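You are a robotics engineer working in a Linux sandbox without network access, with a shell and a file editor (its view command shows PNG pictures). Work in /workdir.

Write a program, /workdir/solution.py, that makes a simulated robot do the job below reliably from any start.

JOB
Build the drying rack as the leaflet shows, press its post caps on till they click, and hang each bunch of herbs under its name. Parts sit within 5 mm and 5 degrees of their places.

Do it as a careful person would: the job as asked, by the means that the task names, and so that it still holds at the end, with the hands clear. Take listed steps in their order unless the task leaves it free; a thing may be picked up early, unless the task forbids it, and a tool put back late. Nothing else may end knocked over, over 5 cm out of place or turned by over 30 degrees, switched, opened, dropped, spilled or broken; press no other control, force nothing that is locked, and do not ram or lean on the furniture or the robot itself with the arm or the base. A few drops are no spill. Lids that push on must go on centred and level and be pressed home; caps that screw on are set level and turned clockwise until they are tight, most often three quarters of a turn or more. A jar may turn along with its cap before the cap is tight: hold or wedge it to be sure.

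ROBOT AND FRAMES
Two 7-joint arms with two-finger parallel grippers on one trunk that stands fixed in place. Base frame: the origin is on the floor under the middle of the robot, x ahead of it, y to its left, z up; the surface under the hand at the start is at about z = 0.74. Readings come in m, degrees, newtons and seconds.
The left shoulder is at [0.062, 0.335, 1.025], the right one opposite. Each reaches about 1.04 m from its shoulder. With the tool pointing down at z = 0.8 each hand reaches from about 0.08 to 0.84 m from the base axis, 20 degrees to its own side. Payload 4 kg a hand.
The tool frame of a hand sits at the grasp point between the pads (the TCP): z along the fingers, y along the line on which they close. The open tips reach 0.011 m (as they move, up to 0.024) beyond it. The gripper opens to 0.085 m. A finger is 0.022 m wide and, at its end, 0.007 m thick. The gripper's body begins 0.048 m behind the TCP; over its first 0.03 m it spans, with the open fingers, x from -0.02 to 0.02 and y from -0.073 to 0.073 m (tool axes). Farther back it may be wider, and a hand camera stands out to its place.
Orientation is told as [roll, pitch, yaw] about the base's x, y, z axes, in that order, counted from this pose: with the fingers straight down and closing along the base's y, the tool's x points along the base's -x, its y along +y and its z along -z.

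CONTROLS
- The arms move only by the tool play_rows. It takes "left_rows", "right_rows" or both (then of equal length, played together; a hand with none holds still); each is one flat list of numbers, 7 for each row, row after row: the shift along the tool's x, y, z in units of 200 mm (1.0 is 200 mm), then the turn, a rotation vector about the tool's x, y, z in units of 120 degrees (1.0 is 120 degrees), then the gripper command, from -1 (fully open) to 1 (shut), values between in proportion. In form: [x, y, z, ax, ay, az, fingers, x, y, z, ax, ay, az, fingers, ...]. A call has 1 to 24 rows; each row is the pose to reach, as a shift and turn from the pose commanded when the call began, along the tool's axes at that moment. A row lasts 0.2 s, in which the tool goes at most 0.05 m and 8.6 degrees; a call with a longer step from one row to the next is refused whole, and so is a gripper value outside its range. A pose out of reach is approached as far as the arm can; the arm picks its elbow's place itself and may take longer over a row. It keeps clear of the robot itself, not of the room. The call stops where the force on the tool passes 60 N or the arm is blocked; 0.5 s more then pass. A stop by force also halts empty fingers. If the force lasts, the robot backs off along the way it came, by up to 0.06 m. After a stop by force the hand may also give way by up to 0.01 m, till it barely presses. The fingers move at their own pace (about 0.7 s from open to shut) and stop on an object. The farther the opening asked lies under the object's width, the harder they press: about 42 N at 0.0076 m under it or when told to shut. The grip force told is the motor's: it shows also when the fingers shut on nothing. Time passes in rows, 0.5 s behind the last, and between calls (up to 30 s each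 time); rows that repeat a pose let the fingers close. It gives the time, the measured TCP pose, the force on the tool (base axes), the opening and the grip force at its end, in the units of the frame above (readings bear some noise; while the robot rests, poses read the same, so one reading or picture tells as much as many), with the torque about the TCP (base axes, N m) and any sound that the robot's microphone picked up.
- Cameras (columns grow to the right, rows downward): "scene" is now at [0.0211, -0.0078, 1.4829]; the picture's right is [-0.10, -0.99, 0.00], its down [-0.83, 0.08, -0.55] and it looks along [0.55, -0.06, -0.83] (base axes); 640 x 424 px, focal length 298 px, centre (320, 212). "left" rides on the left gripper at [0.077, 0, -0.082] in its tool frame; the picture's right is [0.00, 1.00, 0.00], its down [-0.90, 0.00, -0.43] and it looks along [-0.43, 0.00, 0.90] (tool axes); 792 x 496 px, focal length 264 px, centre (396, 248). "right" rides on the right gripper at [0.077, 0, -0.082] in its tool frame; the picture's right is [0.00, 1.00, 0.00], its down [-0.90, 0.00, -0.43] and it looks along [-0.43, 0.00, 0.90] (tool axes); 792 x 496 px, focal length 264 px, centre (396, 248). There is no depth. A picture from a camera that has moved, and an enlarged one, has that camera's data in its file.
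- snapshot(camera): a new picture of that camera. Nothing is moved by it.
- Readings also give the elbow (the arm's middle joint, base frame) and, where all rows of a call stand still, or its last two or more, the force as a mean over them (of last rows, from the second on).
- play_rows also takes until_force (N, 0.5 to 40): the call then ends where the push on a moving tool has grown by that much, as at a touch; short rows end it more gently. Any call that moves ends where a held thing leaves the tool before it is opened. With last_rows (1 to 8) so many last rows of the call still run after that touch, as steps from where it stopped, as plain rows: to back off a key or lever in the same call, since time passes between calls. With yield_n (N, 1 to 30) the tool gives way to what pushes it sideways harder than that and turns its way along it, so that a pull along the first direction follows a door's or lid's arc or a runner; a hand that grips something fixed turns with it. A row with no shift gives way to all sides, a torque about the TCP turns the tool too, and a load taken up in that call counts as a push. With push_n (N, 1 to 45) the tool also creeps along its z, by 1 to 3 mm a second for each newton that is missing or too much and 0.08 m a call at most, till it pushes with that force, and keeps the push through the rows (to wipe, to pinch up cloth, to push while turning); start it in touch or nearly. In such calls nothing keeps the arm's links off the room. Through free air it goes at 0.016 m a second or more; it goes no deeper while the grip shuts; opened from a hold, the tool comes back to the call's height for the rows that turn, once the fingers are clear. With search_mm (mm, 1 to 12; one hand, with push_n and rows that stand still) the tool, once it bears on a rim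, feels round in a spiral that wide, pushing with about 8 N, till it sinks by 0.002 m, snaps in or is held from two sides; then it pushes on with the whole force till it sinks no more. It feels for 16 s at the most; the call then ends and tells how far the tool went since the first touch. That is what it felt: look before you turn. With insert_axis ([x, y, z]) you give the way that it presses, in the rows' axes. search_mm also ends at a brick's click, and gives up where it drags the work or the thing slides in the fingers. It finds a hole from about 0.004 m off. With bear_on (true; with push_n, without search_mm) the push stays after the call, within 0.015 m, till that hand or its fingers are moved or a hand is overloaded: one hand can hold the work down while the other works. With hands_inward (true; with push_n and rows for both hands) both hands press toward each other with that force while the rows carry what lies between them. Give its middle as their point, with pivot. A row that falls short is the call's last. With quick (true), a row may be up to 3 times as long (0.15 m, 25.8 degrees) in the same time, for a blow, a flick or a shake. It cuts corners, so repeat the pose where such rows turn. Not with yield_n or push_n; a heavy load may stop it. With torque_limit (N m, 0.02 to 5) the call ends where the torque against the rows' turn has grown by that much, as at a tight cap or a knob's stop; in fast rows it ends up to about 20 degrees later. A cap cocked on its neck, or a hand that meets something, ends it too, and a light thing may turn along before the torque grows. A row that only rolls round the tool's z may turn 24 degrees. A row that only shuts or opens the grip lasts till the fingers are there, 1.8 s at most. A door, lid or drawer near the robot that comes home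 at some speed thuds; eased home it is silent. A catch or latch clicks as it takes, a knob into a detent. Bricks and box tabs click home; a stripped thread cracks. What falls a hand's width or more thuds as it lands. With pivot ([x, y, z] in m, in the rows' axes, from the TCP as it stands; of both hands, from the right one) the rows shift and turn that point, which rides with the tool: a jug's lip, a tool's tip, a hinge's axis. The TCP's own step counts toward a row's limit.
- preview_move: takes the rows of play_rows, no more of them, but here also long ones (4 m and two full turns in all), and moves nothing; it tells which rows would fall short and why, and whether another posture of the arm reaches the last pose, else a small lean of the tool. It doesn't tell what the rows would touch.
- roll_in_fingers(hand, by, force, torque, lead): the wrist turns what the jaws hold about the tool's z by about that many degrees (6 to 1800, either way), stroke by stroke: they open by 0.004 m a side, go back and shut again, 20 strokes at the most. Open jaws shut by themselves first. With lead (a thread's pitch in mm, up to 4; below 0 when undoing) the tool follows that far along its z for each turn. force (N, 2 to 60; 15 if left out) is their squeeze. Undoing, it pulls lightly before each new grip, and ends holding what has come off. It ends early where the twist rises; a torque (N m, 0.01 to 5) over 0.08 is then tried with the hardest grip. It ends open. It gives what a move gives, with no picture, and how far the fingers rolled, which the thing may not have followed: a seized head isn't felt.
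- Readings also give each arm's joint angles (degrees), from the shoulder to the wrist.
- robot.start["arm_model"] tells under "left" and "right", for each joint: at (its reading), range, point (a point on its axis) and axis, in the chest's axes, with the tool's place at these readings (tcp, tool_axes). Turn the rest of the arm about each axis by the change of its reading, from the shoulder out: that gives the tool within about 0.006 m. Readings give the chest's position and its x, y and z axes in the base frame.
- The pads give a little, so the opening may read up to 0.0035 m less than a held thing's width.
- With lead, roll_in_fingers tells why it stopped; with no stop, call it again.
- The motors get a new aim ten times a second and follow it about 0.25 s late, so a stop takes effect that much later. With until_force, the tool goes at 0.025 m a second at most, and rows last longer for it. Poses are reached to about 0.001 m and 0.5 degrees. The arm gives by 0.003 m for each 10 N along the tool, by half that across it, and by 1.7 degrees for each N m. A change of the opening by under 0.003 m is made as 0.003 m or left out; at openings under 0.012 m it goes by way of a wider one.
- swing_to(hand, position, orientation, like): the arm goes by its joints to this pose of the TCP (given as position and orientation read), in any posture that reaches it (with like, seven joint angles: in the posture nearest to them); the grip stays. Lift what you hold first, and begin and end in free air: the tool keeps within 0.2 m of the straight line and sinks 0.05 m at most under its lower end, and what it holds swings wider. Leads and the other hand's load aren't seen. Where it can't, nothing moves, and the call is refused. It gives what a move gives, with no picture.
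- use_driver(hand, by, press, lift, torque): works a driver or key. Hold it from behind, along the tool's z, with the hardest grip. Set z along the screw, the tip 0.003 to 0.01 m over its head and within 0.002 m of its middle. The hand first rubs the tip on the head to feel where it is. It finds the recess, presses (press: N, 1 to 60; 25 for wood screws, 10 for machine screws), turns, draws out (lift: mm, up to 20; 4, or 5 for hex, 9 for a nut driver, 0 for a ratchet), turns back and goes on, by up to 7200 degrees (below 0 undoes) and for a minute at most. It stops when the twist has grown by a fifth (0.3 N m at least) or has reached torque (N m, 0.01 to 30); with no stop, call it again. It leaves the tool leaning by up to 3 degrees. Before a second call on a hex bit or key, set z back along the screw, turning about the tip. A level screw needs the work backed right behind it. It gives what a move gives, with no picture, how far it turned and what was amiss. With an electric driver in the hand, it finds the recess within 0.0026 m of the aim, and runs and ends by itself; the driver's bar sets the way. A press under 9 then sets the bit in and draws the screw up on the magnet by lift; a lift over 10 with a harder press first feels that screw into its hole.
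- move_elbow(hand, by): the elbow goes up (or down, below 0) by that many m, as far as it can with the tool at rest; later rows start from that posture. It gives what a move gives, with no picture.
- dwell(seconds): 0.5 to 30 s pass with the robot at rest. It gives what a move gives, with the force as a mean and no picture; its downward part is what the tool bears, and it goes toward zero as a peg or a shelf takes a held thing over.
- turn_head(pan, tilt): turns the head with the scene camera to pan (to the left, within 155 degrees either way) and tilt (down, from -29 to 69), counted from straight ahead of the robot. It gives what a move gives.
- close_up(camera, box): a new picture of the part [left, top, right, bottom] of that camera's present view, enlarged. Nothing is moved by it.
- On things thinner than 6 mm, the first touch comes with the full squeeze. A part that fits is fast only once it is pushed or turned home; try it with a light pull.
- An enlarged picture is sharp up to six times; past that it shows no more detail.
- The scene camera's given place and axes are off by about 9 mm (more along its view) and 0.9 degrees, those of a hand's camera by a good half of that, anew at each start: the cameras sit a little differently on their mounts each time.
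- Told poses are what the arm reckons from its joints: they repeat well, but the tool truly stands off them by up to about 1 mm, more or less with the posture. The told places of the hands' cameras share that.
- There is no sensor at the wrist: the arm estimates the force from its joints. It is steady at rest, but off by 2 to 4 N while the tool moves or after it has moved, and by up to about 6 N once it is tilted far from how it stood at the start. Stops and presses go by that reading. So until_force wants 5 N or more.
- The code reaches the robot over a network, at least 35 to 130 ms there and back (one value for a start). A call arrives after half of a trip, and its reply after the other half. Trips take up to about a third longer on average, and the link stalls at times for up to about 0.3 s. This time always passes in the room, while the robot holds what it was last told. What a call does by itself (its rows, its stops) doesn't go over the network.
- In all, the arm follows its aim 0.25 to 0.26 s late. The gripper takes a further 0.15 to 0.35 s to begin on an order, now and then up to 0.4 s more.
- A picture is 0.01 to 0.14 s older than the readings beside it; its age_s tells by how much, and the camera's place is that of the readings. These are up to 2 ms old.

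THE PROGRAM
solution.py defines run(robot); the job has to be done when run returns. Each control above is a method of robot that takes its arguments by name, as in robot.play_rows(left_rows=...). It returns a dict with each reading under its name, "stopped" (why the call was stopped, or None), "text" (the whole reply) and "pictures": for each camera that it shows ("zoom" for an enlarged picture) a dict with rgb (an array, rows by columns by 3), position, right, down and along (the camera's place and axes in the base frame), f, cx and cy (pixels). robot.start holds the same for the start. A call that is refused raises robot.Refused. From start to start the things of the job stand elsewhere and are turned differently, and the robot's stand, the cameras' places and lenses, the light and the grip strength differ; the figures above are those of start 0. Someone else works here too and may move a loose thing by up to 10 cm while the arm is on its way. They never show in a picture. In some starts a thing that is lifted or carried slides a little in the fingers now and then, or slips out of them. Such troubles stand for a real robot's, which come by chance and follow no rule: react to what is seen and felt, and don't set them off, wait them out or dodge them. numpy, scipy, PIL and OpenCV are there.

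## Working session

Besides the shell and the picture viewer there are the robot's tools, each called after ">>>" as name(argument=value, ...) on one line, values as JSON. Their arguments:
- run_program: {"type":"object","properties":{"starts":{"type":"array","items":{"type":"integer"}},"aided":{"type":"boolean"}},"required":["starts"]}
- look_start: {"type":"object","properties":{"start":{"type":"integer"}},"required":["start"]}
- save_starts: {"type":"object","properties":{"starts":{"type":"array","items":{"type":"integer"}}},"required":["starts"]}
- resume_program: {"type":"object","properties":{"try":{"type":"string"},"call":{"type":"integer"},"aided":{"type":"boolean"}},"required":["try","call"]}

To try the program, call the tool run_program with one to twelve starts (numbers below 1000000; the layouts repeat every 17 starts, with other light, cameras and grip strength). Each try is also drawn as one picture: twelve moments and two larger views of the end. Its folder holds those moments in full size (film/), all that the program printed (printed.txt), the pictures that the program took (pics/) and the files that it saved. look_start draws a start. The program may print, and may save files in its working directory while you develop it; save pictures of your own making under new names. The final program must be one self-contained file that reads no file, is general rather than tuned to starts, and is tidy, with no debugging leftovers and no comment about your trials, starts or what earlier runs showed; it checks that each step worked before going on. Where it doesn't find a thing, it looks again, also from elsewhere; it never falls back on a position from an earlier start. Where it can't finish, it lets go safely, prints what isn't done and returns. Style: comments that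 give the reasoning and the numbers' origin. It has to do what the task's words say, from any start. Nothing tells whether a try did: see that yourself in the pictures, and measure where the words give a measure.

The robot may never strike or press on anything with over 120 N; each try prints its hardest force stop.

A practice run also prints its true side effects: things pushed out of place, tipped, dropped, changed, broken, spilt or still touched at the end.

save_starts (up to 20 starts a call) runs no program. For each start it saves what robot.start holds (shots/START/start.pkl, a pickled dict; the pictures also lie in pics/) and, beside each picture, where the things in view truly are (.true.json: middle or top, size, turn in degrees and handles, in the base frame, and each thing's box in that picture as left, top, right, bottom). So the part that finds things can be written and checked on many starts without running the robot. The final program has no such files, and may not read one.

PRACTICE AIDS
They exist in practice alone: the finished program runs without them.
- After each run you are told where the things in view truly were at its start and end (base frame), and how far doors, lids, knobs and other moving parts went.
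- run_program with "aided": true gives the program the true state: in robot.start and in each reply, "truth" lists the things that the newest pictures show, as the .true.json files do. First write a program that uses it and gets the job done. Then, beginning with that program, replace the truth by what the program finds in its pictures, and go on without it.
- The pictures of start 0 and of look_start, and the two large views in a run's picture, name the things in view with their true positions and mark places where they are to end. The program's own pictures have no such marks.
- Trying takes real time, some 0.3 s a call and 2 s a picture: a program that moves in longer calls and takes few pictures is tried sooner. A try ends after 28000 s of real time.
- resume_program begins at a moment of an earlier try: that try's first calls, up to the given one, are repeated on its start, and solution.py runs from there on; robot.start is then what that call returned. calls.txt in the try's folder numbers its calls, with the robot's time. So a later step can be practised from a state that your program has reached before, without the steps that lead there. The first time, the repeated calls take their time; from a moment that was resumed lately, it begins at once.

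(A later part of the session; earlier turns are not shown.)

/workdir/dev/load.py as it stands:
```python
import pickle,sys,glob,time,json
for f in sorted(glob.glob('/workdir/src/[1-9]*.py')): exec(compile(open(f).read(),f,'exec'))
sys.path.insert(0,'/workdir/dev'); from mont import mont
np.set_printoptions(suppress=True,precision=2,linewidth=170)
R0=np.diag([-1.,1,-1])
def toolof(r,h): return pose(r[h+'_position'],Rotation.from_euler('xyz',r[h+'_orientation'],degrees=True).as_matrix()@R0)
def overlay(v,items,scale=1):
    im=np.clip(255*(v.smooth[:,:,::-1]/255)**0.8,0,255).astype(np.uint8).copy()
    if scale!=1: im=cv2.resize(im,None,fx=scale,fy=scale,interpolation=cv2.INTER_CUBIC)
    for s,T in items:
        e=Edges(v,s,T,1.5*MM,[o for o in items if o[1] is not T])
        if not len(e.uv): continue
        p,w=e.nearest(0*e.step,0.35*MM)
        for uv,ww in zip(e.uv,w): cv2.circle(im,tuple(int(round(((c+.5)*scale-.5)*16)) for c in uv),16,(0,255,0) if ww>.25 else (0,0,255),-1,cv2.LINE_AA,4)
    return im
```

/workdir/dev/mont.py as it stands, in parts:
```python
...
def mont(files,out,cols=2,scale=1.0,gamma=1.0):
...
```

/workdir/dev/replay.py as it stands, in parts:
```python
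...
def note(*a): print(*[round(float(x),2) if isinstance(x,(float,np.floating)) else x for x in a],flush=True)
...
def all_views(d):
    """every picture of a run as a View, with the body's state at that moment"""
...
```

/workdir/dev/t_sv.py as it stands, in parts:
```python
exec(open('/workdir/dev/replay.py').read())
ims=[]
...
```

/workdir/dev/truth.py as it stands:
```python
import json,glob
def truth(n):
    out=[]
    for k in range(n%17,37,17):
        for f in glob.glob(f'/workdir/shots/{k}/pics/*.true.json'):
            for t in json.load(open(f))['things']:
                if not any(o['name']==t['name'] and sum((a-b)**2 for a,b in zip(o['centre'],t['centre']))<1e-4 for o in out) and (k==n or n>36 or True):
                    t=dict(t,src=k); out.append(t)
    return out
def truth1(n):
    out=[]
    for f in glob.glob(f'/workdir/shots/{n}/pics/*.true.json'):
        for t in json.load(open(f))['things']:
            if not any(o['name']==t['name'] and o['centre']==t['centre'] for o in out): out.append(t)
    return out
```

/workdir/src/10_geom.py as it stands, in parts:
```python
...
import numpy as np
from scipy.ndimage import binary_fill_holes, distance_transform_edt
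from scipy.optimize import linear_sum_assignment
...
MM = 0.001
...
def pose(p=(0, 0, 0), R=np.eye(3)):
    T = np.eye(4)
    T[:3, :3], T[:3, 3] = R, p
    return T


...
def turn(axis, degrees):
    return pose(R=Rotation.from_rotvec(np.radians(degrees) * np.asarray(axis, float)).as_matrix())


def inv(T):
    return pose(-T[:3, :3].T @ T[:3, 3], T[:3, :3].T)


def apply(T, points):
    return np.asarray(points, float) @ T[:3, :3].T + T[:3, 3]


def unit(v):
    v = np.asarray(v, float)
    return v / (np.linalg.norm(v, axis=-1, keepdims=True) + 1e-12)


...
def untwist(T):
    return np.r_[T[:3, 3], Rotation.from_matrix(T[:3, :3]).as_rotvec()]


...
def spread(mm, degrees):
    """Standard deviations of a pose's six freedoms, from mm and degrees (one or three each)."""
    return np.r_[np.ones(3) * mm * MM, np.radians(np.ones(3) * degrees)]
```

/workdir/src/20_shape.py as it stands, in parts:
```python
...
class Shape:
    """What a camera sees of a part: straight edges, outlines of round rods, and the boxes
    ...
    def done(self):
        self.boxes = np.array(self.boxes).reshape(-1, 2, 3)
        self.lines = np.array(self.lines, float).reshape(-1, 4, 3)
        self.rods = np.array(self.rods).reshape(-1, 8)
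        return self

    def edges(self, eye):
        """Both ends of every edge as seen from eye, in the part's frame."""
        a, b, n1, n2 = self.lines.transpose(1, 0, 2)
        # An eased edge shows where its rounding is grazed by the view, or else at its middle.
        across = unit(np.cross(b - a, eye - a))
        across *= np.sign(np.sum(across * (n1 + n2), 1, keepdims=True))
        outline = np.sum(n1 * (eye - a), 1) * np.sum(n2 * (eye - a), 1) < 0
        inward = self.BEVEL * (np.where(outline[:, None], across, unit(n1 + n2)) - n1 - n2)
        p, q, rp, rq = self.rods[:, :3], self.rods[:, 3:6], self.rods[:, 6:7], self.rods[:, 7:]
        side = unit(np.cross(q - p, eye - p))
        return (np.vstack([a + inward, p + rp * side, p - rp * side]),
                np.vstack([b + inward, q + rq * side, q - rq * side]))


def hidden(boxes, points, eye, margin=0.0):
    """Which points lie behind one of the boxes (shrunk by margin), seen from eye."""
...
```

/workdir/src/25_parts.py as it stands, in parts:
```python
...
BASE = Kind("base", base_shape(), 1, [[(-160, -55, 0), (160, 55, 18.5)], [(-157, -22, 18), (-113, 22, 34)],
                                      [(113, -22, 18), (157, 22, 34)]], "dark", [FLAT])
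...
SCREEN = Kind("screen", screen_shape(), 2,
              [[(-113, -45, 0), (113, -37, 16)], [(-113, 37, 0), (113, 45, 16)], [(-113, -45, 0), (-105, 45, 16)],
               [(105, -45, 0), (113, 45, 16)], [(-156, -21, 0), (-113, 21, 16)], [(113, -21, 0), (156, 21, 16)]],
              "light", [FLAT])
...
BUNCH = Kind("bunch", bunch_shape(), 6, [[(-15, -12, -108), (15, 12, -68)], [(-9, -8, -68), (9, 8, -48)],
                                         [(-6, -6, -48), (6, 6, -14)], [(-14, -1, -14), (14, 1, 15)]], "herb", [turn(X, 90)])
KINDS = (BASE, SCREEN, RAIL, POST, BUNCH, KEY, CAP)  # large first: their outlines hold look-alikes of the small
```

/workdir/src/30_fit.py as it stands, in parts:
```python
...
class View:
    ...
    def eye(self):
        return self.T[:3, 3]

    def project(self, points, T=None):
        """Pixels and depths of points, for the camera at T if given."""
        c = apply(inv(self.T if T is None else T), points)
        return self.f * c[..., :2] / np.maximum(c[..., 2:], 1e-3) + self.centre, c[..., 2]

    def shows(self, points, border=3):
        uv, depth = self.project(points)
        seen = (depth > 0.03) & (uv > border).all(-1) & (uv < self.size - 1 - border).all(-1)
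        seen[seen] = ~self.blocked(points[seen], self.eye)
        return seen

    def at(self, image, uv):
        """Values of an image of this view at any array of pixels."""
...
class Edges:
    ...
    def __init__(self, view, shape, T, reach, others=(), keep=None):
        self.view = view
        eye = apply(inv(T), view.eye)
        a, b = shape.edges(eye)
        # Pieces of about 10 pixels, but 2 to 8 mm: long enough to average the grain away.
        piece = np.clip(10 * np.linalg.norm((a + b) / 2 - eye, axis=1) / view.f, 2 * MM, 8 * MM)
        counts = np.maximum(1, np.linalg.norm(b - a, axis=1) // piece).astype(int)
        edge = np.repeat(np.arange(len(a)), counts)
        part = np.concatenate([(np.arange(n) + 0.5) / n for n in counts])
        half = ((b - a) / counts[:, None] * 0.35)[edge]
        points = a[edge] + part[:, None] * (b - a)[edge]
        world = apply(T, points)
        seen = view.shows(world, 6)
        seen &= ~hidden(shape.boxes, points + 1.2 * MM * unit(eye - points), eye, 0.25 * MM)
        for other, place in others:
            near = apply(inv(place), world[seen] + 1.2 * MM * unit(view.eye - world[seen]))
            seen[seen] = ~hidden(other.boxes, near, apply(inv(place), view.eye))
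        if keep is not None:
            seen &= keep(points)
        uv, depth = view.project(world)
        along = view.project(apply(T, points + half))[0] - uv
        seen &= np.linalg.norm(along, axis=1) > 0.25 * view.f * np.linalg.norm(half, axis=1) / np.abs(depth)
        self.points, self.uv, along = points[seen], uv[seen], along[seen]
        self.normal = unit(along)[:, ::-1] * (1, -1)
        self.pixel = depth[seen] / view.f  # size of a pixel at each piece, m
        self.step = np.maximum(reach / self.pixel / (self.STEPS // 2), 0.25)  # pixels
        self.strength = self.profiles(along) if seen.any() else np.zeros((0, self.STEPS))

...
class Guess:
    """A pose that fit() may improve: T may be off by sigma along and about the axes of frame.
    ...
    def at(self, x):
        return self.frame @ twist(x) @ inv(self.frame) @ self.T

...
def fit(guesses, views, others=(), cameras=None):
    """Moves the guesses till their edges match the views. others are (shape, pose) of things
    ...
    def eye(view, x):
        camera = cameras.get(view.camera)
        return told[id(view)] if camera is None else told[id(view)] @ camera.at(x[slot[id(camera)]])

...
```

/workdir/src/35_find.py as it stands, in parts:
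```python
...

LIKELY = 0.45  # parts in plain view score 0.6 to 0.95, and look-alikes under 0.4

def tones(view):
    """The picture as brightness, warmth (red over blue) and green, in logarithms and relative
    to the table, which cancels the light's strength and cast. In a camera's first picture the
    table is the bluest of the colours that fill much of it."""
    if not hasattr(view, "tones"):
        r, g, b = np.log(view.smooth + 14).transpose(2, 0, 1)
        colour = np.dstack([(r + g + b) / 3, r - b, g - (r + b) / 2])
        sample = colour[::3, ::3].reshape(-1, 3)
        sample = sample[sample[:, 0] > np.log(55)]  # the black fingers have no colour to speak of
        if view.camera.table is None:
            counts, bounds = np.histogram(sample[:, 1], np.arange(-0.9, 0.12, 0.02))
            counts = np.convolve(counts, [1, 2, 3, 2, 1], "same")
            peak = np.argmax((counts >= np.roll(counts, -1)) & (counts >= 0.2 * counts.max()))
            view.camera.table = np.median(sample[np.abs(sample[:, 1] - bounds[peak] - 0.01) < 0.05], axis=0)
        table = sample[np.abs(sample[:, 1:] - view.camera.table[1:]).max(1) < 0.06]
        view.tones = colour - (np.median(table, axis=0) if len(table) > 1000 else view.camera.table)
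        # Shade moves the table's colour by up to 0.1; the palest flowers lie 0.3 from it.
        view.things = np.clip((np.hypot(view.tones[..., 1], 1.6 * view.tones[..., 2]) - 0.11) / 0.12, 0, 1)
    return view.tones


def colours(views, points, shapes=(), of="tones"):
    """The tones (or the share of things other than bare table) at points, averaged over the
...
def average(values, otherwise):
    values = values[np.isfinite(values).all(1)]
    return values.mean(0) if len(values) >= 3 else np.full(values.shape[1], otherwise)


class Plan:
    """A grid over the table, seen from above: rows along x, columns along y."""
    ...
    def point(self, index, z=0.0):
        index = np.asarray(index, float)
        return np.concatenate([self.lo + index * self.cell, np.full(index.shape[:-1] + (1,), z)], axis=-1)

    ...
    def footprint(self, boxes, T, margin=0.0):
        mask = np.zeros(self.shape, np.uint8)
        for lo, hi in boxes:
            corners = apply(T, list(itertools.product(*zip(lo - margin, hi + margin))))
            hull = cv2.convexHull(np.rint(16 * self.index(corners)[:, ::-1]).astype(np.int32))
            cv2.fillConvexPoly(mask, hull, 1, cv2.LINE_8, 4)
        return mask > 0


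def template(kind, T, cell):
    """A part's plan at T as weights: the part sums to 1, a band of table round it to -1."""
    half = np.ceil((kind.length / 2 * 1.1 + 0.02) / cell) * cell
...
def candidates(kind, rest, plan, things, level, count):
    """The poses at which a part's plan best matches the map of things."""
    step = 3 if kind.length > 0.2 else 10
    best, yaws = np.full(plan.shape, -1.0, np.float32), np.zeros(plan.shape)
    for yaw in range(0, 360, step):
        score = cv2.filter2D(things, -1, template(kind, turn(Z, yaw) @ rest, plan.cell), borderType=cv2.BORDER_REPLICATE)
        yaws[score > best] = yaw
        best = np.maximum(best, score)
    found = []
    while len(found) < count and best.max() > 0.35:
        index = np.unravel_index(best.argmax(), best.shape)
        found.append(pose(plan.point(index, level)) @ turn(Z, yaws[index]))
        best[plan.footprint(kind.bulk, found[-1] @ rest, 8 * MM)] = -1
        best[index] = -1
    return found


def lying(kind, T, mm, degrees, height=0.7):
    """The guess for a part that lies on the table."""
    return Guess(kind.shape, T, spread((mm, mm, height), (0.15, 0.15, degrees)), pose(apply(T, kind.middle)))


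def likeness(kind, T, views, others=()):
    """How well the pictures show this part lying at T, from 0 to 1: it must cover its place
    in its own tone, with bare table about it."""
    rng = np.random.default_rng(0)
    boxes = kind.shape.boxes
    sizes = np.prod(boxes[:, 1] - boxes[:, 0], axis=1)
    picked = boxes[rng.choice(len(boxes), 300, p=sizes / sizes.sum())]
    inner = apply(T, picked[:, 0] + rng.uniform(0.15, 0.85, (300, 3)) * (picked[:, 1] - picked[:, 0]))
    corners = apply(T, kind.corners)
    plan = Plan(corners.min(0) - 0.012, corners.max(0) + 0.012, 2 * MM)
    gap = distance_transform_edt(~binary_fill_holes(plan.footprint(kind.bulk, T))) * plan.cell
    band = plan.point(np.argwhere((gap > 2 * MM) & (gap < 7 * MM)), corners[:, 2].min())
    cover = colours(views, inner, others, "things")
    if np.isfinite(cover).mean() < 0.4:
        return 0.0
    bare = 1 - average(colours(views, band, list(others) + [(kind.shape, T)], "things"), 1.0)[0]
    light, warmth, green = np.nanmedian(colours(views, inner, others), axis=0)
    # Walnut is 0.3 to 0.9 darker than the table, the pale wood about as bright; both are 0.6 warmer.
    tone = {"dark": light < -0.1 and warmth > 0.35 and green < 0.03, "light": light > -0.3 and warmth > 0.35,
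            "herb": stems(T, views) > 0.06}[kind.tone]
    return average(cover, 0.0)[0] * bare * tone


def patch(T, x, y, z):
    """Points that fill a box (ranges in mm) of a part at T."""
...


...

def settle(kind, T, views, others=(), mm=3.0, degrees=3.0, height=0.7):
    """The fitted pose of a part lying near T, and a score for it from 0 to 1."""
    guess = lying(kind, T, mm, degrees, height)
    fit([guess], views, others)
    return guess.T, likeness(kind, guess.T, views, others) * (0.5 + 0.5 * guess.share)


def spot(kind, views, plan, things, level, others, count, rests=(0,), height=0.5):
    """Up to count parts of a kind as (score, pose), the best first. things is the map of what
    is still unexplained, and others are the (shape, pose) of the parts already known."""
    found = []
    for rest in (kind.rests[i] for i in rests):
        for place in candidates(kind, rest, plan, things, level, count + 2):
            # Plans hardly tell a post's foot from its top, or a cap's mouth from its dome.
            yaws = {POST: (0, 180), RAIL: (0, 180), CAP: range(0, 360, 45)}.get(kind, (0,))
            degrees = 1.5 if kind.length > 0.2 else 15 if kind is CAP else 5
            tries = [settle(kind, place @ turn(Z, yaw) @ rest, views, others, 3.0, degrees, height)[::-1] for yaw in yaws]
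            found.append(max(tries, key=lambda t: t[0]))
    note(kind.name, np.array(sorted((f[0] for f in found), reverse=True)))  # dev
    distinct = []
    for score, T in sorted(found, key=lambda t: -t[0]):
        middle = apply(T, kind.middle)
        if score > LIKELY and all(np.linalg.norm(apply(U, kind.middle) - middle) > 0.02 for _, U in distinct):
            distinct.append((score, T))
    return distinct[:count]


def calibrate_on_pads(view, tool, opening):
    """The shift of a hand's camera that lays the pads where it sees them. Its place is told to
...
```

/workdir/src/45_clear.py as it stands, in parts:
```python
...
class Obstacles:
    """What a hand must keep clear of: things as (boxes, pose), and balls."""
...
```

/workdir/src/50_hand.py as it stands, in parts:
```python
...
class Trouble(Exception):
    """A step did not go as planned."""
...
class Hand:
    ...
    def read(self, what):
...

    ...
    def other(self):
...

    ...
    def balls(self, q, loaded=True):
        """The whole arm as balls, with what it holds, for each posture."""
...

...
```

View /workdir/pics/m.png

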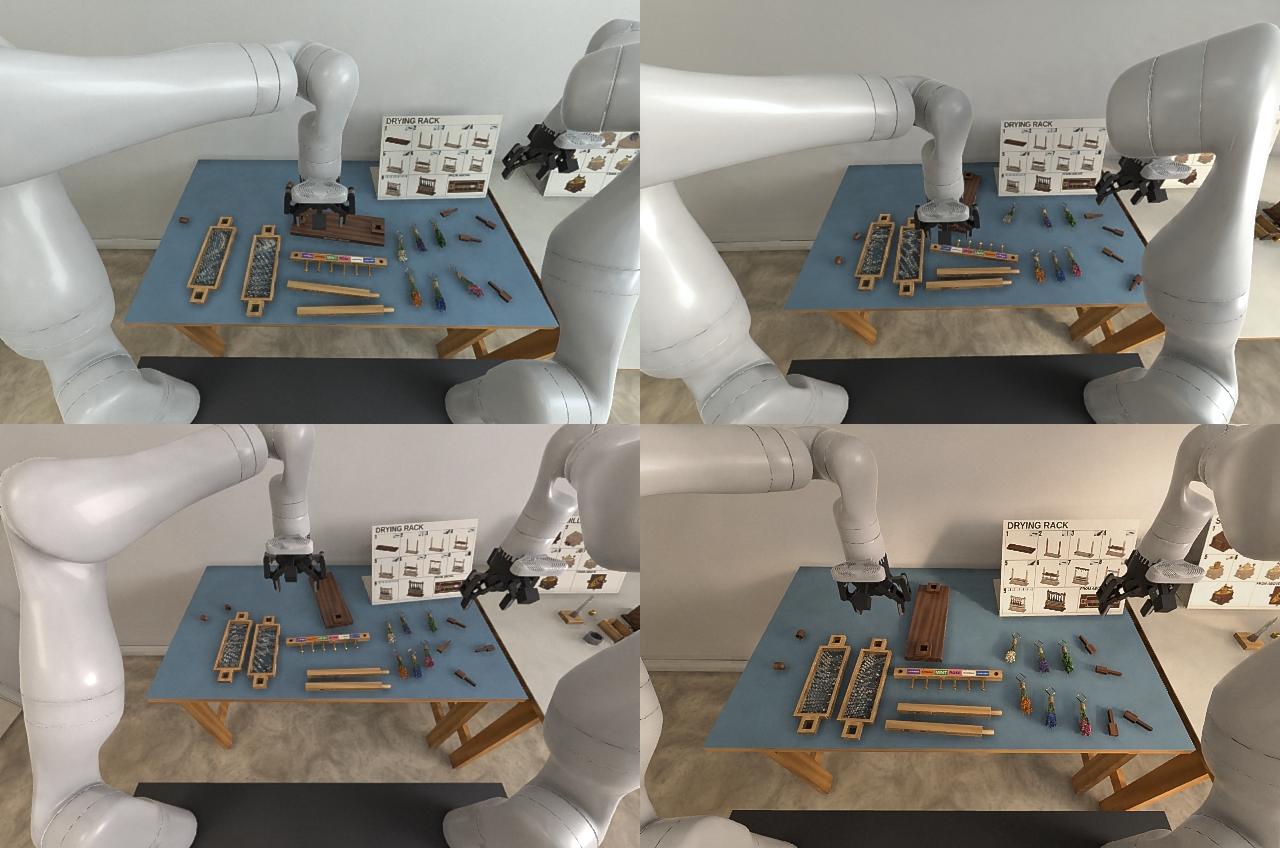

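```bash
cd /workdir && python3 - <<'EOF'
import re
def sub(f,a,b):
    s=open(f).read(); assert s.count(a)==1,(f,a,s.count(a)); open(f,'w').write(s.replace(a,b))
sub('src/35_find.py','''    to the table, which cancels the light's strength and cast. In a camera's first picture the
    table is the bluest of the colours that fill much of it."""''','''    to the table, which cancels the light's strength and cast. The table's colour is the
    commonest one that a camera first sees at table height ahead of the robot."""''')
sub('src/35_find.py','''        sample = colour[::3, ::3].reshape(-1, 3)
        sample = sample[sample[:, 0] > np.log(55)]  # the black fingers have no colour to speak of
        if view.camera.table is None:
            counts, bounds = np.histogram(sample[:, 1], np.arange(-0.9, 0.12, 0.02))
            counts = np.convolve(counts, [1, 2, 3, 2, 1], "same")
            peak = np.argmax((counts >= np.roll(counts, -1)) & (counts >= 0.2 * counts.max()))
            view.camera.table = np.median(sample[np.abs(sample[:, 1] - bounds[peak] - 0.01) < 0.05], axis=0)
''','''        if view.camera.table is None:
            points = Plan((0.4, -0.5), (0.9, 0.5), 0.01).points(TABLE)
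            sample = view.at(colour, view.project(points[view.shows(points)])[0])
            alike = cdist(sample[::10, 1:], sample[:, 1:]) < 0.06
            view.camera.table = np.median(sample[alike[alike.sum(1).argmax()]], axis=0)
        sample = colour[::3, ::3].reshape(-1, 3)
        sample = sample[sample[:, 0] > np.log(55)]  # the black fingers have no colour to speak of
''')
sub('src/35_find.py','''LIKELY = 0.45''','''TABLE = 0.74   # the height that the task gives; the survey refines it
LIKELY = 0.45''')
sub('src/35_find.py','''    """The guess for a part that lies on the table."""
    return Guess(kind.shape, T, spread((mm, mm, height), (0.15, 0.15, degrees)), pose(apply(T, kind.middle)))''',
'''    """The guess for a part that lies on the table. A bunch has no flat face to lie level on."""
    height, tilt = (2.0, 3.0) if kind is BUNCH else (height, 0.15)
    return Guess(kind.shape, T, spread((mm, mm, height), (tilt, tilt, degrees)), pose(apply(T, kind.middle)))''')
sub('src/30_fit.py','''        points = a[edge] + part[:, None] * (b - a)[edge]
        world''','''        points = a[edge] + part[:, None] * (b - a)[edge]
        if keep is not None:
            points, half = points[keep(points)], half[keep(points)]
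        world''')
sub('src/30_fit.py','''        if keep is not None:
            seen &= keep(points)
''','')
sub('src/30_fit.py','''        seen &= ~hidden(shape.boxes, points + 1.2 * MM * unit(eye - points), eye, 0.25 * MM)''',
'''        seen[seen] = ~hidden(shape.boxes, (points + 1.2 * MM * unit(eye - points))[seen], eye, 0.25 * MM)''')
sub('src/20_shape.py','''    def edges(self, eye):''','''    @staticmethod
    def joined(pieces):
        """One shape of several (shape, pose), none of them turned but by right angles."""
        s = Shape()
        for shape, T in pieces:
            s.boxes += list(np.sort(apply(T, shape.boxes), axis=1))
            s.lines += list(np.concatenate([apply(T, shape.lines[:, :2]), shape.lines[:, 2:] @ T[:3, :3].T], axis=1))
            s.rods += list(np.hstack([apply(T, shape.rods[:, :3]), apply(T, shape.rods[:, 3:6]), shape.rods[:, 6:]]))
        return s.done()

    def edges(self, eye):''')
EOF
cat > src/60_bench.py <<'EOF'
# ---------------------------------------------------------------- the table and what lies on it

# The robot's own trunk with its deck, and the mast that carries its head.
TRUNK = np.array([[(-0.2, -0.42, 0), (0.13, 0.42, 0.89)], [(-0.1, -0.08, 0), (0.08, 0.08, 1.6)]])
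LEAFLET_HEIGHT = 0.26


class Part:
    """One part of the kit at the pose T. Once it is built in, seat is its pose in the rack's frame."""

    def __init__(self, kind, T):
        self.kind, self.T, self.seat = kind, T, None
        self.colour = None  # of a bunch's flowers

    @property
    def middle(self):
        return apply(self.T, self.kind.middle)


class Bench:
    """What is known of the table and the parts."""

    def __init__(self, body):
        self.body, self.parts, self.level = body, [], TABLE
        self.plan = self.top = None  # a grid over the table, and the cells where its top is open
        self.furniture = TRUNK

    def of(self, kind):
        return [p for p in self.parts if p.kind is kind]

    def resting(self, without=()):
        held = [hand.load for hand in self.body.hands]
        return [p for p in self.parts if p not in held and p not in without]

    def shapes(self, without=()):
        return [(p.kind.shape, p.T) for p in self.resting(without)]

    def obstacles(self, hand, without=()):
        things = [(p.kind.bulk, p.T) for p in self.resting(without)] + [(self.furniture, np.eye(4))]
        return Obstacles(things, hand.other.balls(hand.other.q)[0])

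    def covered(self, parts, margin):
        mask = np.zeros(self.plan.shape, bool)
        for part in parts:
            mask |= binary_fill_holes(self.plan.footprint(part.kind.bulk, part.T, margin))
        return mask

    def bare(self, views, plan):
        """The cells of the widest stretch of bare table."""
        mask = colours(views, plan.points(self.level), of="things").reshape(plan.shape) < 0.3
        labels = label(binary_opening(mask, iterations=2))[0]
        if not labels.any():
            raise Trouble("no table is in view")
        return labels == 1 + np.bincount(labels.ravel())[1:].argmax()

    def outline(self, view):
        """Takes the table's corners from a view of the head camera. Until the parts are known,
        all that lies on it counts as 50 mm high, and its back as taken by the leaflet."""
        plan = Plan((0.15, -1.0), (1.4, 1.0), 5 * MM)
        lo, hi = np.percentile(plan.point(np.argwhere(self.bare([view], plan))), (0.3, 99.7), axis=0)
        self.plan = Plan(lo - 0.04, hi + 0.04, 3 * MM)
        self.furniture = np.vstack([TRUNK, [[(lo[0], -2, 0), (2, 2, self.level + 0.05)], [(hi[0], -2, 0), (2, 2, 2)],
                                            [(lo[0] + 0.4, -2, 0), (2, (lo[1] + hi[1]) / 2, self.level + LEAFLET_HEIGHT)]]])
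        return lo, hi

    def furnish(self, views):
        """Takes the open table top from the hands' views. Whatever ends it at the back, leaflet
        or wall, becomes a row of upright boxes."""
        plan, cells = self.plan, int(0.12 / self.plan.cell)
        seen = self.bare(views, plan) | self.covered(self.parts, 5 * MM)
        table = np.zeros(plan.shape, np.uint8)
        cv2.fillConvexPoly(table, cv2.convexHull(np.argwhere(seen)[:, ::-1].astype(np.int32)), 1)
        rows = np.arange(plan.shape[0])[:, None]
        ends = grey_closing(np.where(seen, rows, 0).max(0), cells)  # narrow notches are only a part's shadow
        self.top = (table > 0) & (rows <= ends)
        depth = self.top.sum(0)
        inside = np.flatnonzero(depth > 0.3 / plan.cell)
        boxes = [[(plan.point(np.argwhere(self.top).min(0))[0], -2, 0), (2, 2, self.level)],
                 [(plan.point((ends.max(), 0))[0], -2, 0), (2, 2, 2)]]
        for strip in np.array_split(inside, 24):
            (x, y0, _), (_, y1, _) = plan.point([(ends[strip].min(), strip[0]), (0, strip[-1] + 1)])
            boxes.append([(x, y0, self.level), (x + 0.3, y1, self.level + LEAFLET_HEIGHT)])
        boxes[2][0] = (boxes[2][0][0], -2, self.level)  # the next table has a leaflet too
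        self.furniture = np.vstack([TRUNK, boxes])

    def things(self, views):
        """A map of how surely something lies on each cell, apart from the rack."""
        standing = [(p.kind.shape, p.T) for p in self.resting() if p.seat is not None]
        things = colours(views, self.plan.points(self.level + 0.01), standing, "things").reshape(self.plan.shape)
        return np.nan_to_num(things, nan=0.3).astype(np.float32)

    def missing(self):
        return [kind for kind in KINDS if len(self.of(kind)) < kind.count]

    def search(self, views, tumbled=False):
        """Looks in these views for the parts that are missing; tumbled ones may lie on any side."""
        things = self.things(views)
        for kind in self.missing():
            things[self.covered(self.resting(), 4 * MM)] = 0.3
            rests = kind.rests if tumbled else kind.rests[:1]
            for T in spot(kind, rests, views, self.plan, things, self.level, self.shapes(), kind.count - len(self.of(kind))):
                self.parts.append(Part(kind, T))
                if kind is BUNCH:
                    self.parts[-1].colour = flowers(T, views)

    def calibrate(self, views, parts, mm):
        """Fits parts and cameras together. A hand's camera may only turn about its TCP, since it is
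        already set on the pads; the task tells that it is off by some 0.6 degrees."""
        cameras = {v.camera: Guess(None, np.eye(4), spread(0.3, 0.6), inv(v.camera.told @ v.camera.mount)) for v in views}
        guesses = [lying(p.kind, p.T, mm, mm / 3, 1.5) for p in parts]
        fit(guesses, views, self.shapes(parts), cameras)
        for camera, guess in cameras.items():
            camera.mount = camera.mount @ guess.T
            note("camera", camera.name, untwist(camera.mount) / spread(1, 1), np.array([g.share for g in guesses]))  # dev
        for part, guess in zip(parts, guesses):
            part.T = guess.T
        self.level = np.median([apply(p.T, p.kind.corners)[:, 2].min() for p in parts])

    def take_stock(self, views):
        """Finds the kit in the hands' first views, and by it their cameras' places."""
        for camera in dict.fromkeys(v.camera for v in views):
            mine = [v for v in views if v.camera is camera]
            camera.mount = calibrate_on_pads(mine[0], mine[0].T @ inv(camera.told), camera.hand.width)
            for view in mine:
                view.T = view.T @ camera.mount
        things = self.things(views)
        rough = [Part(kind, place @ kind.rests[0]) for kind in (BASE, SCREEN)
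                 for place in candidates(kind, kind.rests[0], self.plan, things, self.level, kind.count)]
        if not rough:
            raise Trouble("no kit is in view")
        self.calibrate(views, rough, 3.0)
        self.search(views)
        self.calibrate(views, [p for p in self.parts if p.kind.length > 0.2], 1.0)
        self.furnish(views)


EOF
python3 - <<'EOF'
def sub(f,a,b):
    s=open(f).read(); assert s.count(a)==1,(f,a,s.count(a)); open(f,'w').write(s.replace(a,b))
sub('/workdir/src/10_geom.py','import binary_fill_holes, distance_transform_edt','import binary_fill_holes, binary_opening, distance_transform_edt, grey_closing, label')
f='/workdir/src/35_find.py'
sub(f,'''def spot(kind, views, plan, things, level, others, count, rests=(0,), height=0.5):
    """Up to count parts of a kind as (score, pose), the best first.''','''def spot(kind, rests, views, plan, things, level, others, count):
    """The poses of up to count parts of a kind, the likeliest first.''')
sub(f,'for rest in (kind.rests[i] for i in rests):','for rest in rests:')
sub(f,'3.0, degrees, height)[::-1]','3.0, degrees)[::-1]')
sub(f,'''for _, U in distinct):
            distinct.append((score, T))''','''for U in distinct):
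            distinct.append(T)''')
sub(f,'''def settle(''','''def flowers(T, views):
    return average(colours(views, patch(T, (-9, 9), (-4, 4), (-100, -78))), 0.0)


def settle(''')
EOF
cat > dev/t_st.py <<'EOF'
exec(open('/workdir/dev/replay.py').read())
from truth import truth1
ims=[]
import io,contextlib
for d in [f'/workdir/runs/010_start{a}' for a in sys.argv[1:]]:
    body,V=all_views(d); b=Bench(body); t=time.time()
    lo,hi=b.outline(V[0]); print(d,lo,hi)
    for h in body.hands: h.camera.mount=np.eye(4)
    b.take_stock(V[1:5]); print('time',round(time.time()-t,1),'level',round(b.level,4),'missing',[k.name for k in b.missing()])
    tr=truth1(int(d.split('start')[1]))
    err=[]
    for p in b.parts:
        c=[t for t in tr if p.kind.name in t['name']]
        if c:
            t=min(c,key=lambda t:np.linalg.norm(np.array(t['centre'])-p.middle)); err.append(f"{p.kind.name[:3]}{np.round((p.middle-t['centre'])/MM,1)}")
    print(' '.join(err).replace('  ',' '))
    ims+=[overlay(v,b.shapes()) for v in V[3:5]]
    th=b.things(V[1:5]); im=np.dstack([th,b.top*0.4,b.covered(b.parts,0)*1.0])[::-1,::-1]*255; ims.append(cv2.resize(im.astype(np.uint8),None,fx=1.7,fy=1.7))
    pickle.dump([(p.kind.name,p.T,p.colour) for p in b.parts],open(d+'/parts.pkl','wb'))
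mont(ims,'/workdir/pics/m.png',3,0.8,1)
EOF
cd dev && python3 t_st.py 10 7
```

```text
/workdir/runs/010_start10 [ 0.3  -0.66  0.  ] [1.   0.55 0.  ]
pads 0.92 [ 0.71  1.08 -6.23]
pads 1.0 [-0.01 -2.12 -2.8 ]
camera right [-2.56  0.31 -5.29 -0.67  0.38 -0.57] [0.16 0.   0.76]
camera left [ 1.63  1.06 -2.77 -0.04 -0.04 -0.95] [0.16 0.   0.76]
base [0.74 0.   0.  ]
screen [0.52 0.52 0.51 0.51]
rail [0.61 0.61 0.57]
post [0.35 0.33 0.31 0.22]
bunch [0.62 0.59 0.58 0.57 0.57 0.55 0.   0.  ]
key [0.68 0.64 0.62 0.57 0.32 0.32]
cap [0.86 0.78 0.   0.  ]
camera right [-3.05 -0.13 -4.85 -0.78  0.45 -0.53] [0.64 0.71 0.5 ]
camera left [ 1.15  1.24 -3.17  0.03  0.07 -0.86] [0.64 0.71 0.5 ]
time 8.0 level 0.7405 missing ['screen', 'post']
bas[4.4 1.5 1. ] scr[-2.3 -0.6 0. ] rai[-0.4 -0.1 2.1] bun[ 1.6 -0.1 0. ] bun[ 5.9 0.9 -0.2] bun[ 1.9 -0.8 -0.9] bun[ 8.4 1.6 -0.3] bun[ 5. -3.5 1.1] bun[-4.8 -0.  1.3] key[ 0.9 -3.2 0.1] key[-0.1 -0.4 -0.3] key[ 7.2 -2.  0. ] key[-1.6 -2.6 -0. ]
/workdir/runs/010_start7 [ 0.38 -0.56  0.  ] [1.04 0.6  0.  ]
pads 0.6 [-1.88 -1.08 -2.41]
pads 0.6 [-5.84  2.    5.36]
camera right [ 2.18  2.76 -0.66  0.02 -0.43  0.04] [0.81 0.69 0.77]
camera left [-1.86  3.2   6.73  0.14 -0.05  0.49] [0.81 0.69 0.77]
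base [0.71 0.   0.  ]
screen [0.61 0.54 0.53 0.53]
rail [0.7  0.7  0.53]
post [0.66 0.52 0.31 0.  ]
bunch [0.8  0.8  0.8  0.77 0.72 0.67 0.   0.  ]
key [0.86 0.84 0.76 0.74 0.35 0.32]
cap [0.78 0.74 0.   0.  ]
camera right [ 2.38  2.72 -0.47  0.01 -0.44  0.03] [0.81 0.77 0.7  0.81 0.72 0.71]
camera left [-2.02  3.32  6.55  0.15 -0.03  0.49] [0.81 0.77 0.7  0.81 0.72 0.71]
time 8.9 level 0.7408 missing []
bas[ 0.5 -1.6 1.5] scr[ 0.8 -0.9 1.1] scr[ 1.1 -0.8 0.9] rai[ 0.8 -1.2 1.5] pos[ 0.3 -0.3 0.5] pos[ 1. -0.9 0.8] bun[-0.3 -0.2 0.6] bun[-0.1 -1.1 0.9] bun[ 1.6 -1.3 0.9] bun[1.1 0.1 1. ] bun[-0.1 -0.3 1.3] bun[ 1.8 -0.5 0.8] key[-1.2 0.5 1. ] key[-1.7 1.6 1. ] key[-0.7 0.6 0.7] key[-1.  0.4 0.6]
```

View /workdir/pics/m.png

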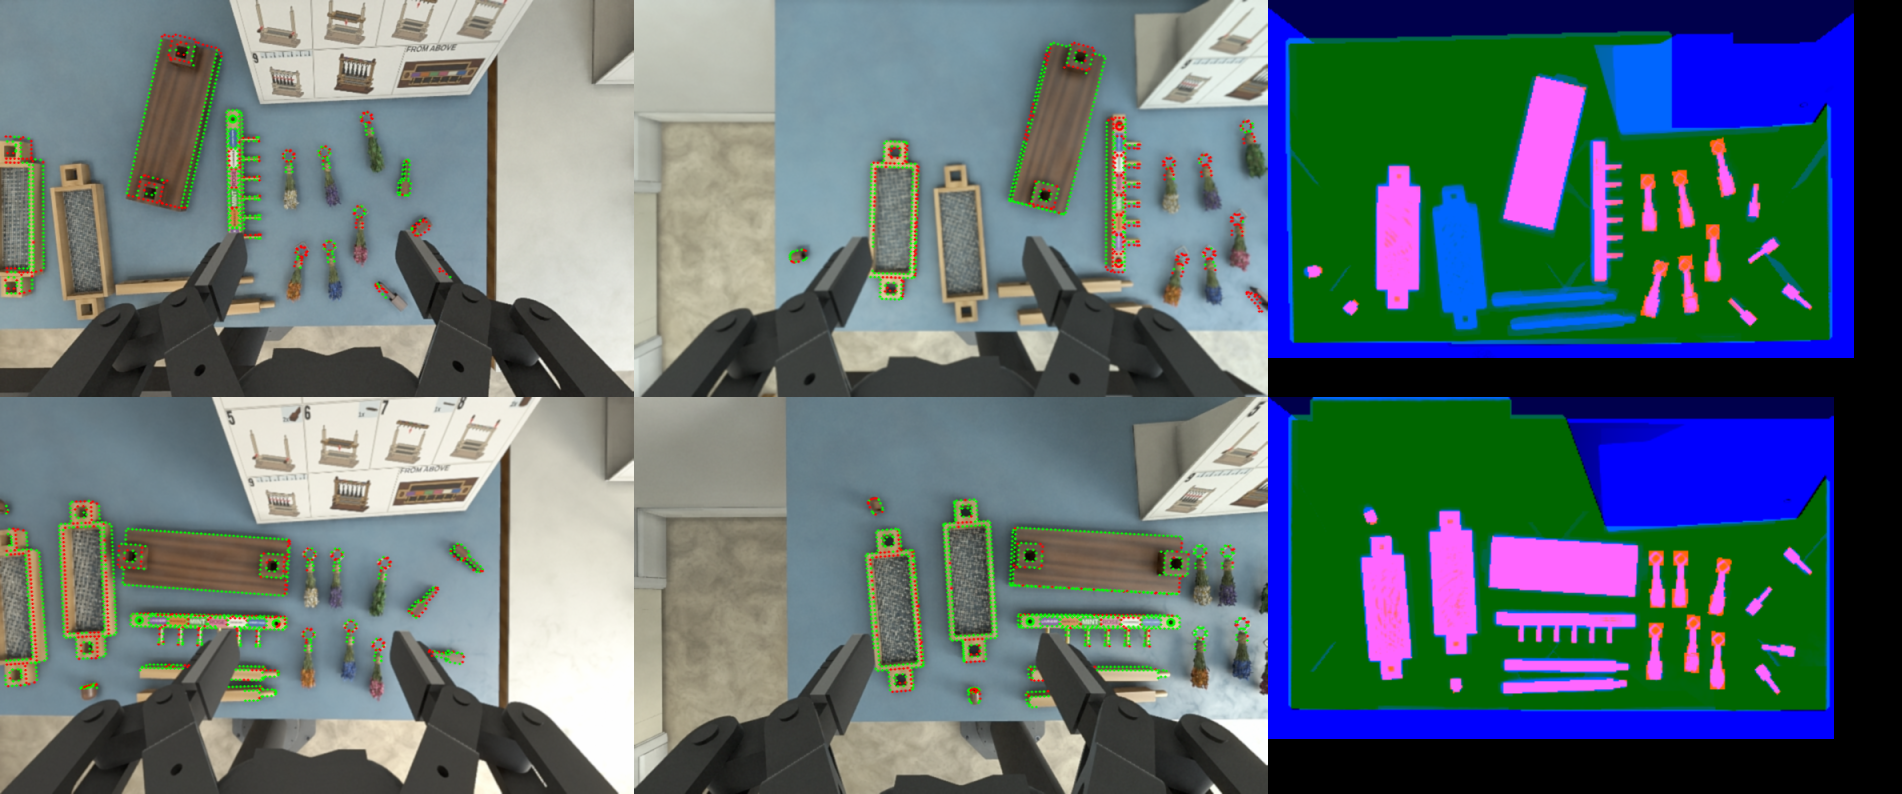

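```bash
cd /workdir && cat > dev/ed.py <<'EOF'
def sub(f,a,b):
    f='/workdir/src/'+f
    s=open(f).read(); assert s.count(a)==1,(f,a,s.count(a)); open(f,'w').write(s.replace(a,b))
EOF
cd dev && python3 - <<'EOF'
from ed import sub
sub('35_find.py','''            cv2.fillConvexPoly(mask, hull, 1, cv2.LINE_8, 4)
        return mask > 0
''','''            cv2.fillConvexPoly(mask, hull, 1, cv2.LINE_8, 4)
        return mask > 0

    def outline(self, kind, T, margin=0.0):
        return binary_fill_holes(self.footprint(kind.bulk, T, margin))
''')
sub('35_find.py','''best[plan.footprint(kind.bulk, found[-1] @ rest, 8 * MM)] = -1
        best[index] = -1''','''best[plan.outline(kind, found[-1] @ rest, 8 * MM)] = -1
        best[index] = -1''')
sub('35_find.py','~binary_fill_holes(plan.footprint(kind.bulk, T)))','~plan.outline(kind, T))')
sub('60_bench.py','binary_fill_holes(self.plan.footprint(part.kind.bulk, part.T, margin))','self.plan.outline(part.kind, part.T, margin)')
sub('60_bench.py','''        rough = [Part(kind, place @ kind.rests[0]) for kind in (BASE, SCREEN)
                 for place in candidates(kind, kind.rests[0], self.plan, things, self.level, kind.count)]
''','''        rough = []
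        for kind in (BASE, SCREEN):
            poses = [place @ kind.rests[0] for place in candidates(kind, kind.rests[0], self.plan, things, self.level, 4)]
            rough += [Part(kind, T) for T in sorted(poses, key=lambda T: -likeness(kind, T, views))[:kind.count]]
''')
sub('60_bench.py','''        plan, cells = self.plan, int(0.12 / self.plan.cell)
''','''        plan = self.plan
''')
sub('60_bench.py','''        rows = np.arange(plan.shape[0])[:, None]
        ends = grey_closing(np.where(seen, rows, 0).max(0), cells)  # narrow notches are only a part's shadow
        self.top = (table > 0) & (rows <= ends)
''','''        rows = np.arange(plan.shape[0])[:, None]
        taken = binary_opening((table > 0) & ~seen, np.ones((15, 15)))  # patches over 45 mm wide
        self.top = (table > 0) & (np.cumsum(taken, axis=0) == 0)
        ends = np.where(self.top, rows, 0).max(0)
''')
sub('10_geom.py',' grey_closing,','')
sub('60_bench.py','def outline(self, view):','def sketch(self, view):')
EOF
sed -i 's/b.outline/b.sketch/' t_st.py; sed -i "s/^    print(' '.join(err).*/    print('maxerr',[e for e in err if max(abs(float(x)) for x in e[4:-1].split())>2.5])/" t_st.py
(python3 t_st.py 12 13 9 > /tmp/a.txt; cp ../pics/m.png ../pics/m0.png ) & sleep 25; python3 t_st.py 10 1 11 16 > /tmp/b.txt; wait; cat /tmp/a.txt /tmp/b.txt | grep -v '^pads'
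```

```text
/workdir/runs/010_start12 [ 0.44 -0.49  0.  ] [1.12 0.69 0.  ]
camera right [ 6.18 -1.39  1.03 -0.04  0.36  0.02] [0.84 0.79 0.83]
camera left [-0.28 -4.55  1.86 -0.04  0.12  0.06] [0.84 0.79 0.83]
base [0.73 0.   0.  ]
screen [0.55 0.54 0.31 0.  ]
rail [0.72 0.72 0.53]
post [0.74 0.7  0.34 0.  ]
bunch [0.81 0.78 0.77 0.76 0.76 0.64 0.   0.  ]
key [0.9  0.9  0.81 0.79 0.33 0.33]
cap [0.87 0.83 0.   0.  ]
camera right [ 6.55 -1.65  1.46 -0.07  0.33  0.03] [0.84 0.84 0.81 0.84 0.78 0.85]
camera left [-0.49 -4.9   1.31 -0.09  0.15  0.12] [0.84 0.84 0.81 0.84 0.78 0.85]
time 8.3 level 0.7407 missing []
maxerr []
/workdir/runs/010_start13 [ 0.41 -0.53  0.  ] [0.98 0.66 0.  ]
camera right [ -3.4    2.32 -15.1    0.6   -0.45   0.14] [0.85 0.8  0.9 ]
camera left [-5.65 -0.46  3.92  0.57 -0.19 -0.17] [0.85 0.8  0.9 ]
base [0.66 0.   0.  ]
screen [0.74 0.64 0.  ]
rail [0.75 0.56 0.51]
post [0.7  0.58 0.35 0.  ]
bunch [0.8  0.75 0.75 0.74 0.73 0.71 0.   0.  ]
key [0.92 0.86 0.84 0.77 0.37 0.34]
cap [0.93 0.86 0.   0.  ]
camera right [ -3.56   2.14 -15.31   0.58  -0.44   0.13] [0.85 0.8  0.9  0.82 0.79 0.85]
camera left [-5.93 -0.63  4.16  0.53 -0.16 -0.18] [0.85 0.8  0.9  0.82 0.79 0.85]
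time 8.0 level 0.7405 missing []
maxerr ['bun[ 2.7 -0.9 -0.2]']
/workdir/runs/010_start9 [ 0.3  -0.58  0.  ] [1.   0.23 0.  ]
camera right [-3.04 -0.11 -6.94  0.21  0.27 -0.35] [0.7  0.74 0.13]
camera left [ -1.04   4.71 -11.7    0.66  -0.03  -0.13] [0.7  0.74 0.13]
base [0.84 0.   0.  ]
screen [0.52 0.   0.  ]
rail [0.67 0.67 0.5 ]
post [0.57 0.54 0.54 0.  ]
bunch [0.78 0.76 0.76 0.72 0.71 0.69 0.   0.  ]
key [0.87 0.85 0.82 0.79 0.   0.  ]
cap [0. 0. 0. 0.]
camera right [-2.91 -0.09 -7.01  0.22  0.26 -0.36] [0.7  0.73 0.74 0.61 0.39]
camera left [ -0.61   4.56 -11.67   0.68  -0.09  -0.08] [0.7  0.73 0.74 0.61 0.39]
time 7.5 level 0.7397 missing ['screen', 'cap']
maxerr ['pos[  57.7 -618.2    0.4]', 'bun[ 2.9 -1.6 -0.2]', 'bun[ 2.9 -1.8 -0.6]']
/workdir/runs/010_start10 [ 0.3  -0.66  0.  ] [1.   0.55 0.  ]
camera right [-1.72  1.1  -5.3  -0.24  0.4   0.1 ] [0.61 0.68 0.66]
camera left [ 1.44  1.24 -3.03  0.02  0.03 -0.63] [0.61 0.68 0.66]
base [0.77 0.   0.  ]
screen [0.51 0.47 0.26 0.  ]
rail [0.7 0.7 0.7]
post [0.51 0.38 0.36 0.36]
bunch [0.62 0.59 0.59 0.56 0.55 0.   0.   0.  ]
key [0.73 0.67 0.58 0.58 0.34 0.32]
cap [0.84 0.79 0.   0.  ]
camera right [-1.68 -0.06 -4.56 -0.52  0.34  0.17] [0.7  0.69 0.67 0.68 0.27]
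camera left [ 1.36  1.31 -3.63  0.02  0.05 -0.46] [0.7  0.69 0.67 0.68 0.27]
time 8.6 level 0.7409 missing ['post', 'bunch']
maxerr ['rai[ 3.4 -0.6  1.7]', 'pos[151.5 596.2   1. ]', 'bun[ 5.5 -1.1  0.6]', 'bun[ 5.8 -1.5  0.5]', 'bun[ 5.3 -3.   0.7]', 'bun[ 9.1 -1.9 -0.2]', 'key[-4.2 -0.3 -0.1]', 'key[-5.   1.7 -0.2]', 'key[-5.3 -0.1 -0.2]', 'key[ 7.7 -3.5  0.5]']
/workdir/runs/010_start1 [ 0.27 -0.65  0.  ] [0.95 0.53 0.  ]
camera right [  4.29   4.96 -10.43  -0.13   0.22  -0.09] [0.75 0.84 0.82]
camera left [ 4.15 -3.96 -8.77 -0.37  0.04  0.22] [0.75 0.84 0.82]
base [0.87 0.   0.  ]
screen [0.66 0.61 0.   0.  ]
rail [0.68 0.67 0.53]
post [0.73 0.73 0.36 0.  ]
bunch [0.82 0.82 0.81 0.8  0.79 0.75 0.   0.  ]
key [0.89 0.88 0.76 0.74 0.35 0.35]
cap [0.9  0.87 0.   0.  ]
camera right [  4.1    4.94 -10.56  -0.12   0.23  -0.1 ] [0.76 0.83 0.82 0.87 0.79 0.82]
camera left [ 4.17 -3.9  -8.64 -0.36  0.03  0.2 ] [0.76 0.83 0.82 0.87 0.79 0.82]
time 8.9 level 0.7402 missing []
maxerr []
/workdir/runs/010_start11 [ 0.28 -0.6   0.  ] [0.96 0.53 0.  ]
camera right [ 3.18  5.87 -0.7   0.36 -0.1   0.51] [0.7  0.17 0.72]
camera left [-1.9   0.8  -2.56  0.39 -0.07  0.47] [0.7  0.17 0.72]
base [0.86 0.   0.  ]
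screen [0.65 0.47 0.  ]
rail [0.68 0.68 0.68]
post [0.62 0.62 0.56 0.53]
bunch [0.76 0.75 0.74 0.74 0.72 0.72 0.   0.  ]
key [0.86 0.85 0.76 0.67 0.34 0.34]
cap [0.86 0.79 0.   0.  ]
camera right [ 3.43  5.37 -0.64  0.28 -0.14  0.58] [0.79 0.72 0.73 0.86 0.78 0.77]
camera left [-2.9   0.96 -2.75  0.41  0.05  0.24] [0.79 0.72 0.73 0.86 0.78 0.77]
time 9.2 level 0.7404 missing []
maxerr []
/workdir/runs/010_start16 [ 0.41 -0.66  0.  ] [1.1  0.55 0.  ]
camera right [-1.56  5.55 -4.35 -0.07  0.13 -0.8 ] [0.27 0.63 0.2 ]
camera left [-0.64  1.65  3.71  0.22  0.25 -0.42] [0.27 0.63 0.2 ]
base [0.51 0.   0.  ]
screen [0.46 0.   0.  ]
rail [0.62 0.62 0.61]
post [0.43 0.38 0.33 0.32]
bunch [0.63 0.59 0.55 0.52 0.   0.   0.   0.  ]
key [0.82 0.7  0.67 0.59 0.48 0.35]
cap [0.92 0.58 0.   0.  ]
camera right [-1.31  5.   -4.25 -0.18 -0.08 -0.78] [0.27 0.7  0.63]
camera left [-0.61  1.57  3.47  0.23  0.23 -0.81] [0.27 0.7  0.63]
time 8.0 level 0.7389 missing ['screen', 'post', 'bunch']
maxerr ['bas[-240.   357.3   -0.9]', 'bun[ 9.6 -4.2 -0.6]', 'bun[ 2.7 -2.4 -0.9]', 'key[ 6.4 -6.2  0.2]', 'key[ 7.9 -4.3  0.3]', 'key[ 4.2 -4.9  0.1]', 'key[ 5.3 -3.   0.1]']
```

```bash
cd /workdir/dev && cat > t_c.py <<'EOF'
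exec(open('/workdir/dev/replay.py').read())
from truth import truth1
n=int(sys.argv[1]); d=f'/workdir/runs/010_start{n}'
body,V=all_views(d); tr=truth1(n)
print([ (t['name'],t['centre'],t.get('turn')) for t in tr if 'base' in t['name'] or 'screen' in t['name']]); print(tr[0])
items=[]
for t in tr:
    for k in (BASE,SCREEN):
        if k.name in t['name']:
            yaw=[v for a,v in t.items() if 'turn' in a or 'yaw' in a][0]
            items.append((k.shape,pose([*t['centre'][:2],0.74])@turn(Z,yaw)))
ims=[]
for v in V[1:5]:
    g=Guess(None,np.eye(4),spread(5,0.7),np.eye(4)); T0=v.T.copy()
    ps=[Guess(s,T,spread(0.3,0.2),T) for s,T in items]
    fit(ps,[v],(),{v.camera:g})
    print(v.camera.name,untwist(g.T)/spread(1,1),np.array([p.share for p in ps]),v.f)
    ims.append(overlay(v,items))
mont(ims,'/workdir/pics/m.png',2,1,1)
EOF
python3 t_c.py 10
```

```text
[('rack base', [0.705, -0.02, 0.757], None), ('drying screen', [0.478, 0.17, 0.748], None), ('drying screen', [0.525, 0.305, 0.748], None)]
{'name': 'rack base', 'centre': [0.705, -0.02, 0.757], 'size': [0.32, 0.11, 0.034], 'yaw': 166.0, 'tilt': 0, 'foot_top_z': [0.74, 0.774], 'box': [281, 137, 326, 213]}
right [-3.19  1.63 -1.44 -0.81  0.23  0.7 ] [0.86 0.92 0.97] 263.5
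left [ 0.72  2.93 -3.39  0.18  0.2   0.31] [0.47 0.83 0.75] 263.5
right [-2.35  2.08 -1.41 -0.82  0.23  0.71] [0.89 0.92 0.89] 263.5
left [ 1.13  0.26 -2.7  -0.1   0.04  0.07] [0.77 0.9  0.67] 263.5
```

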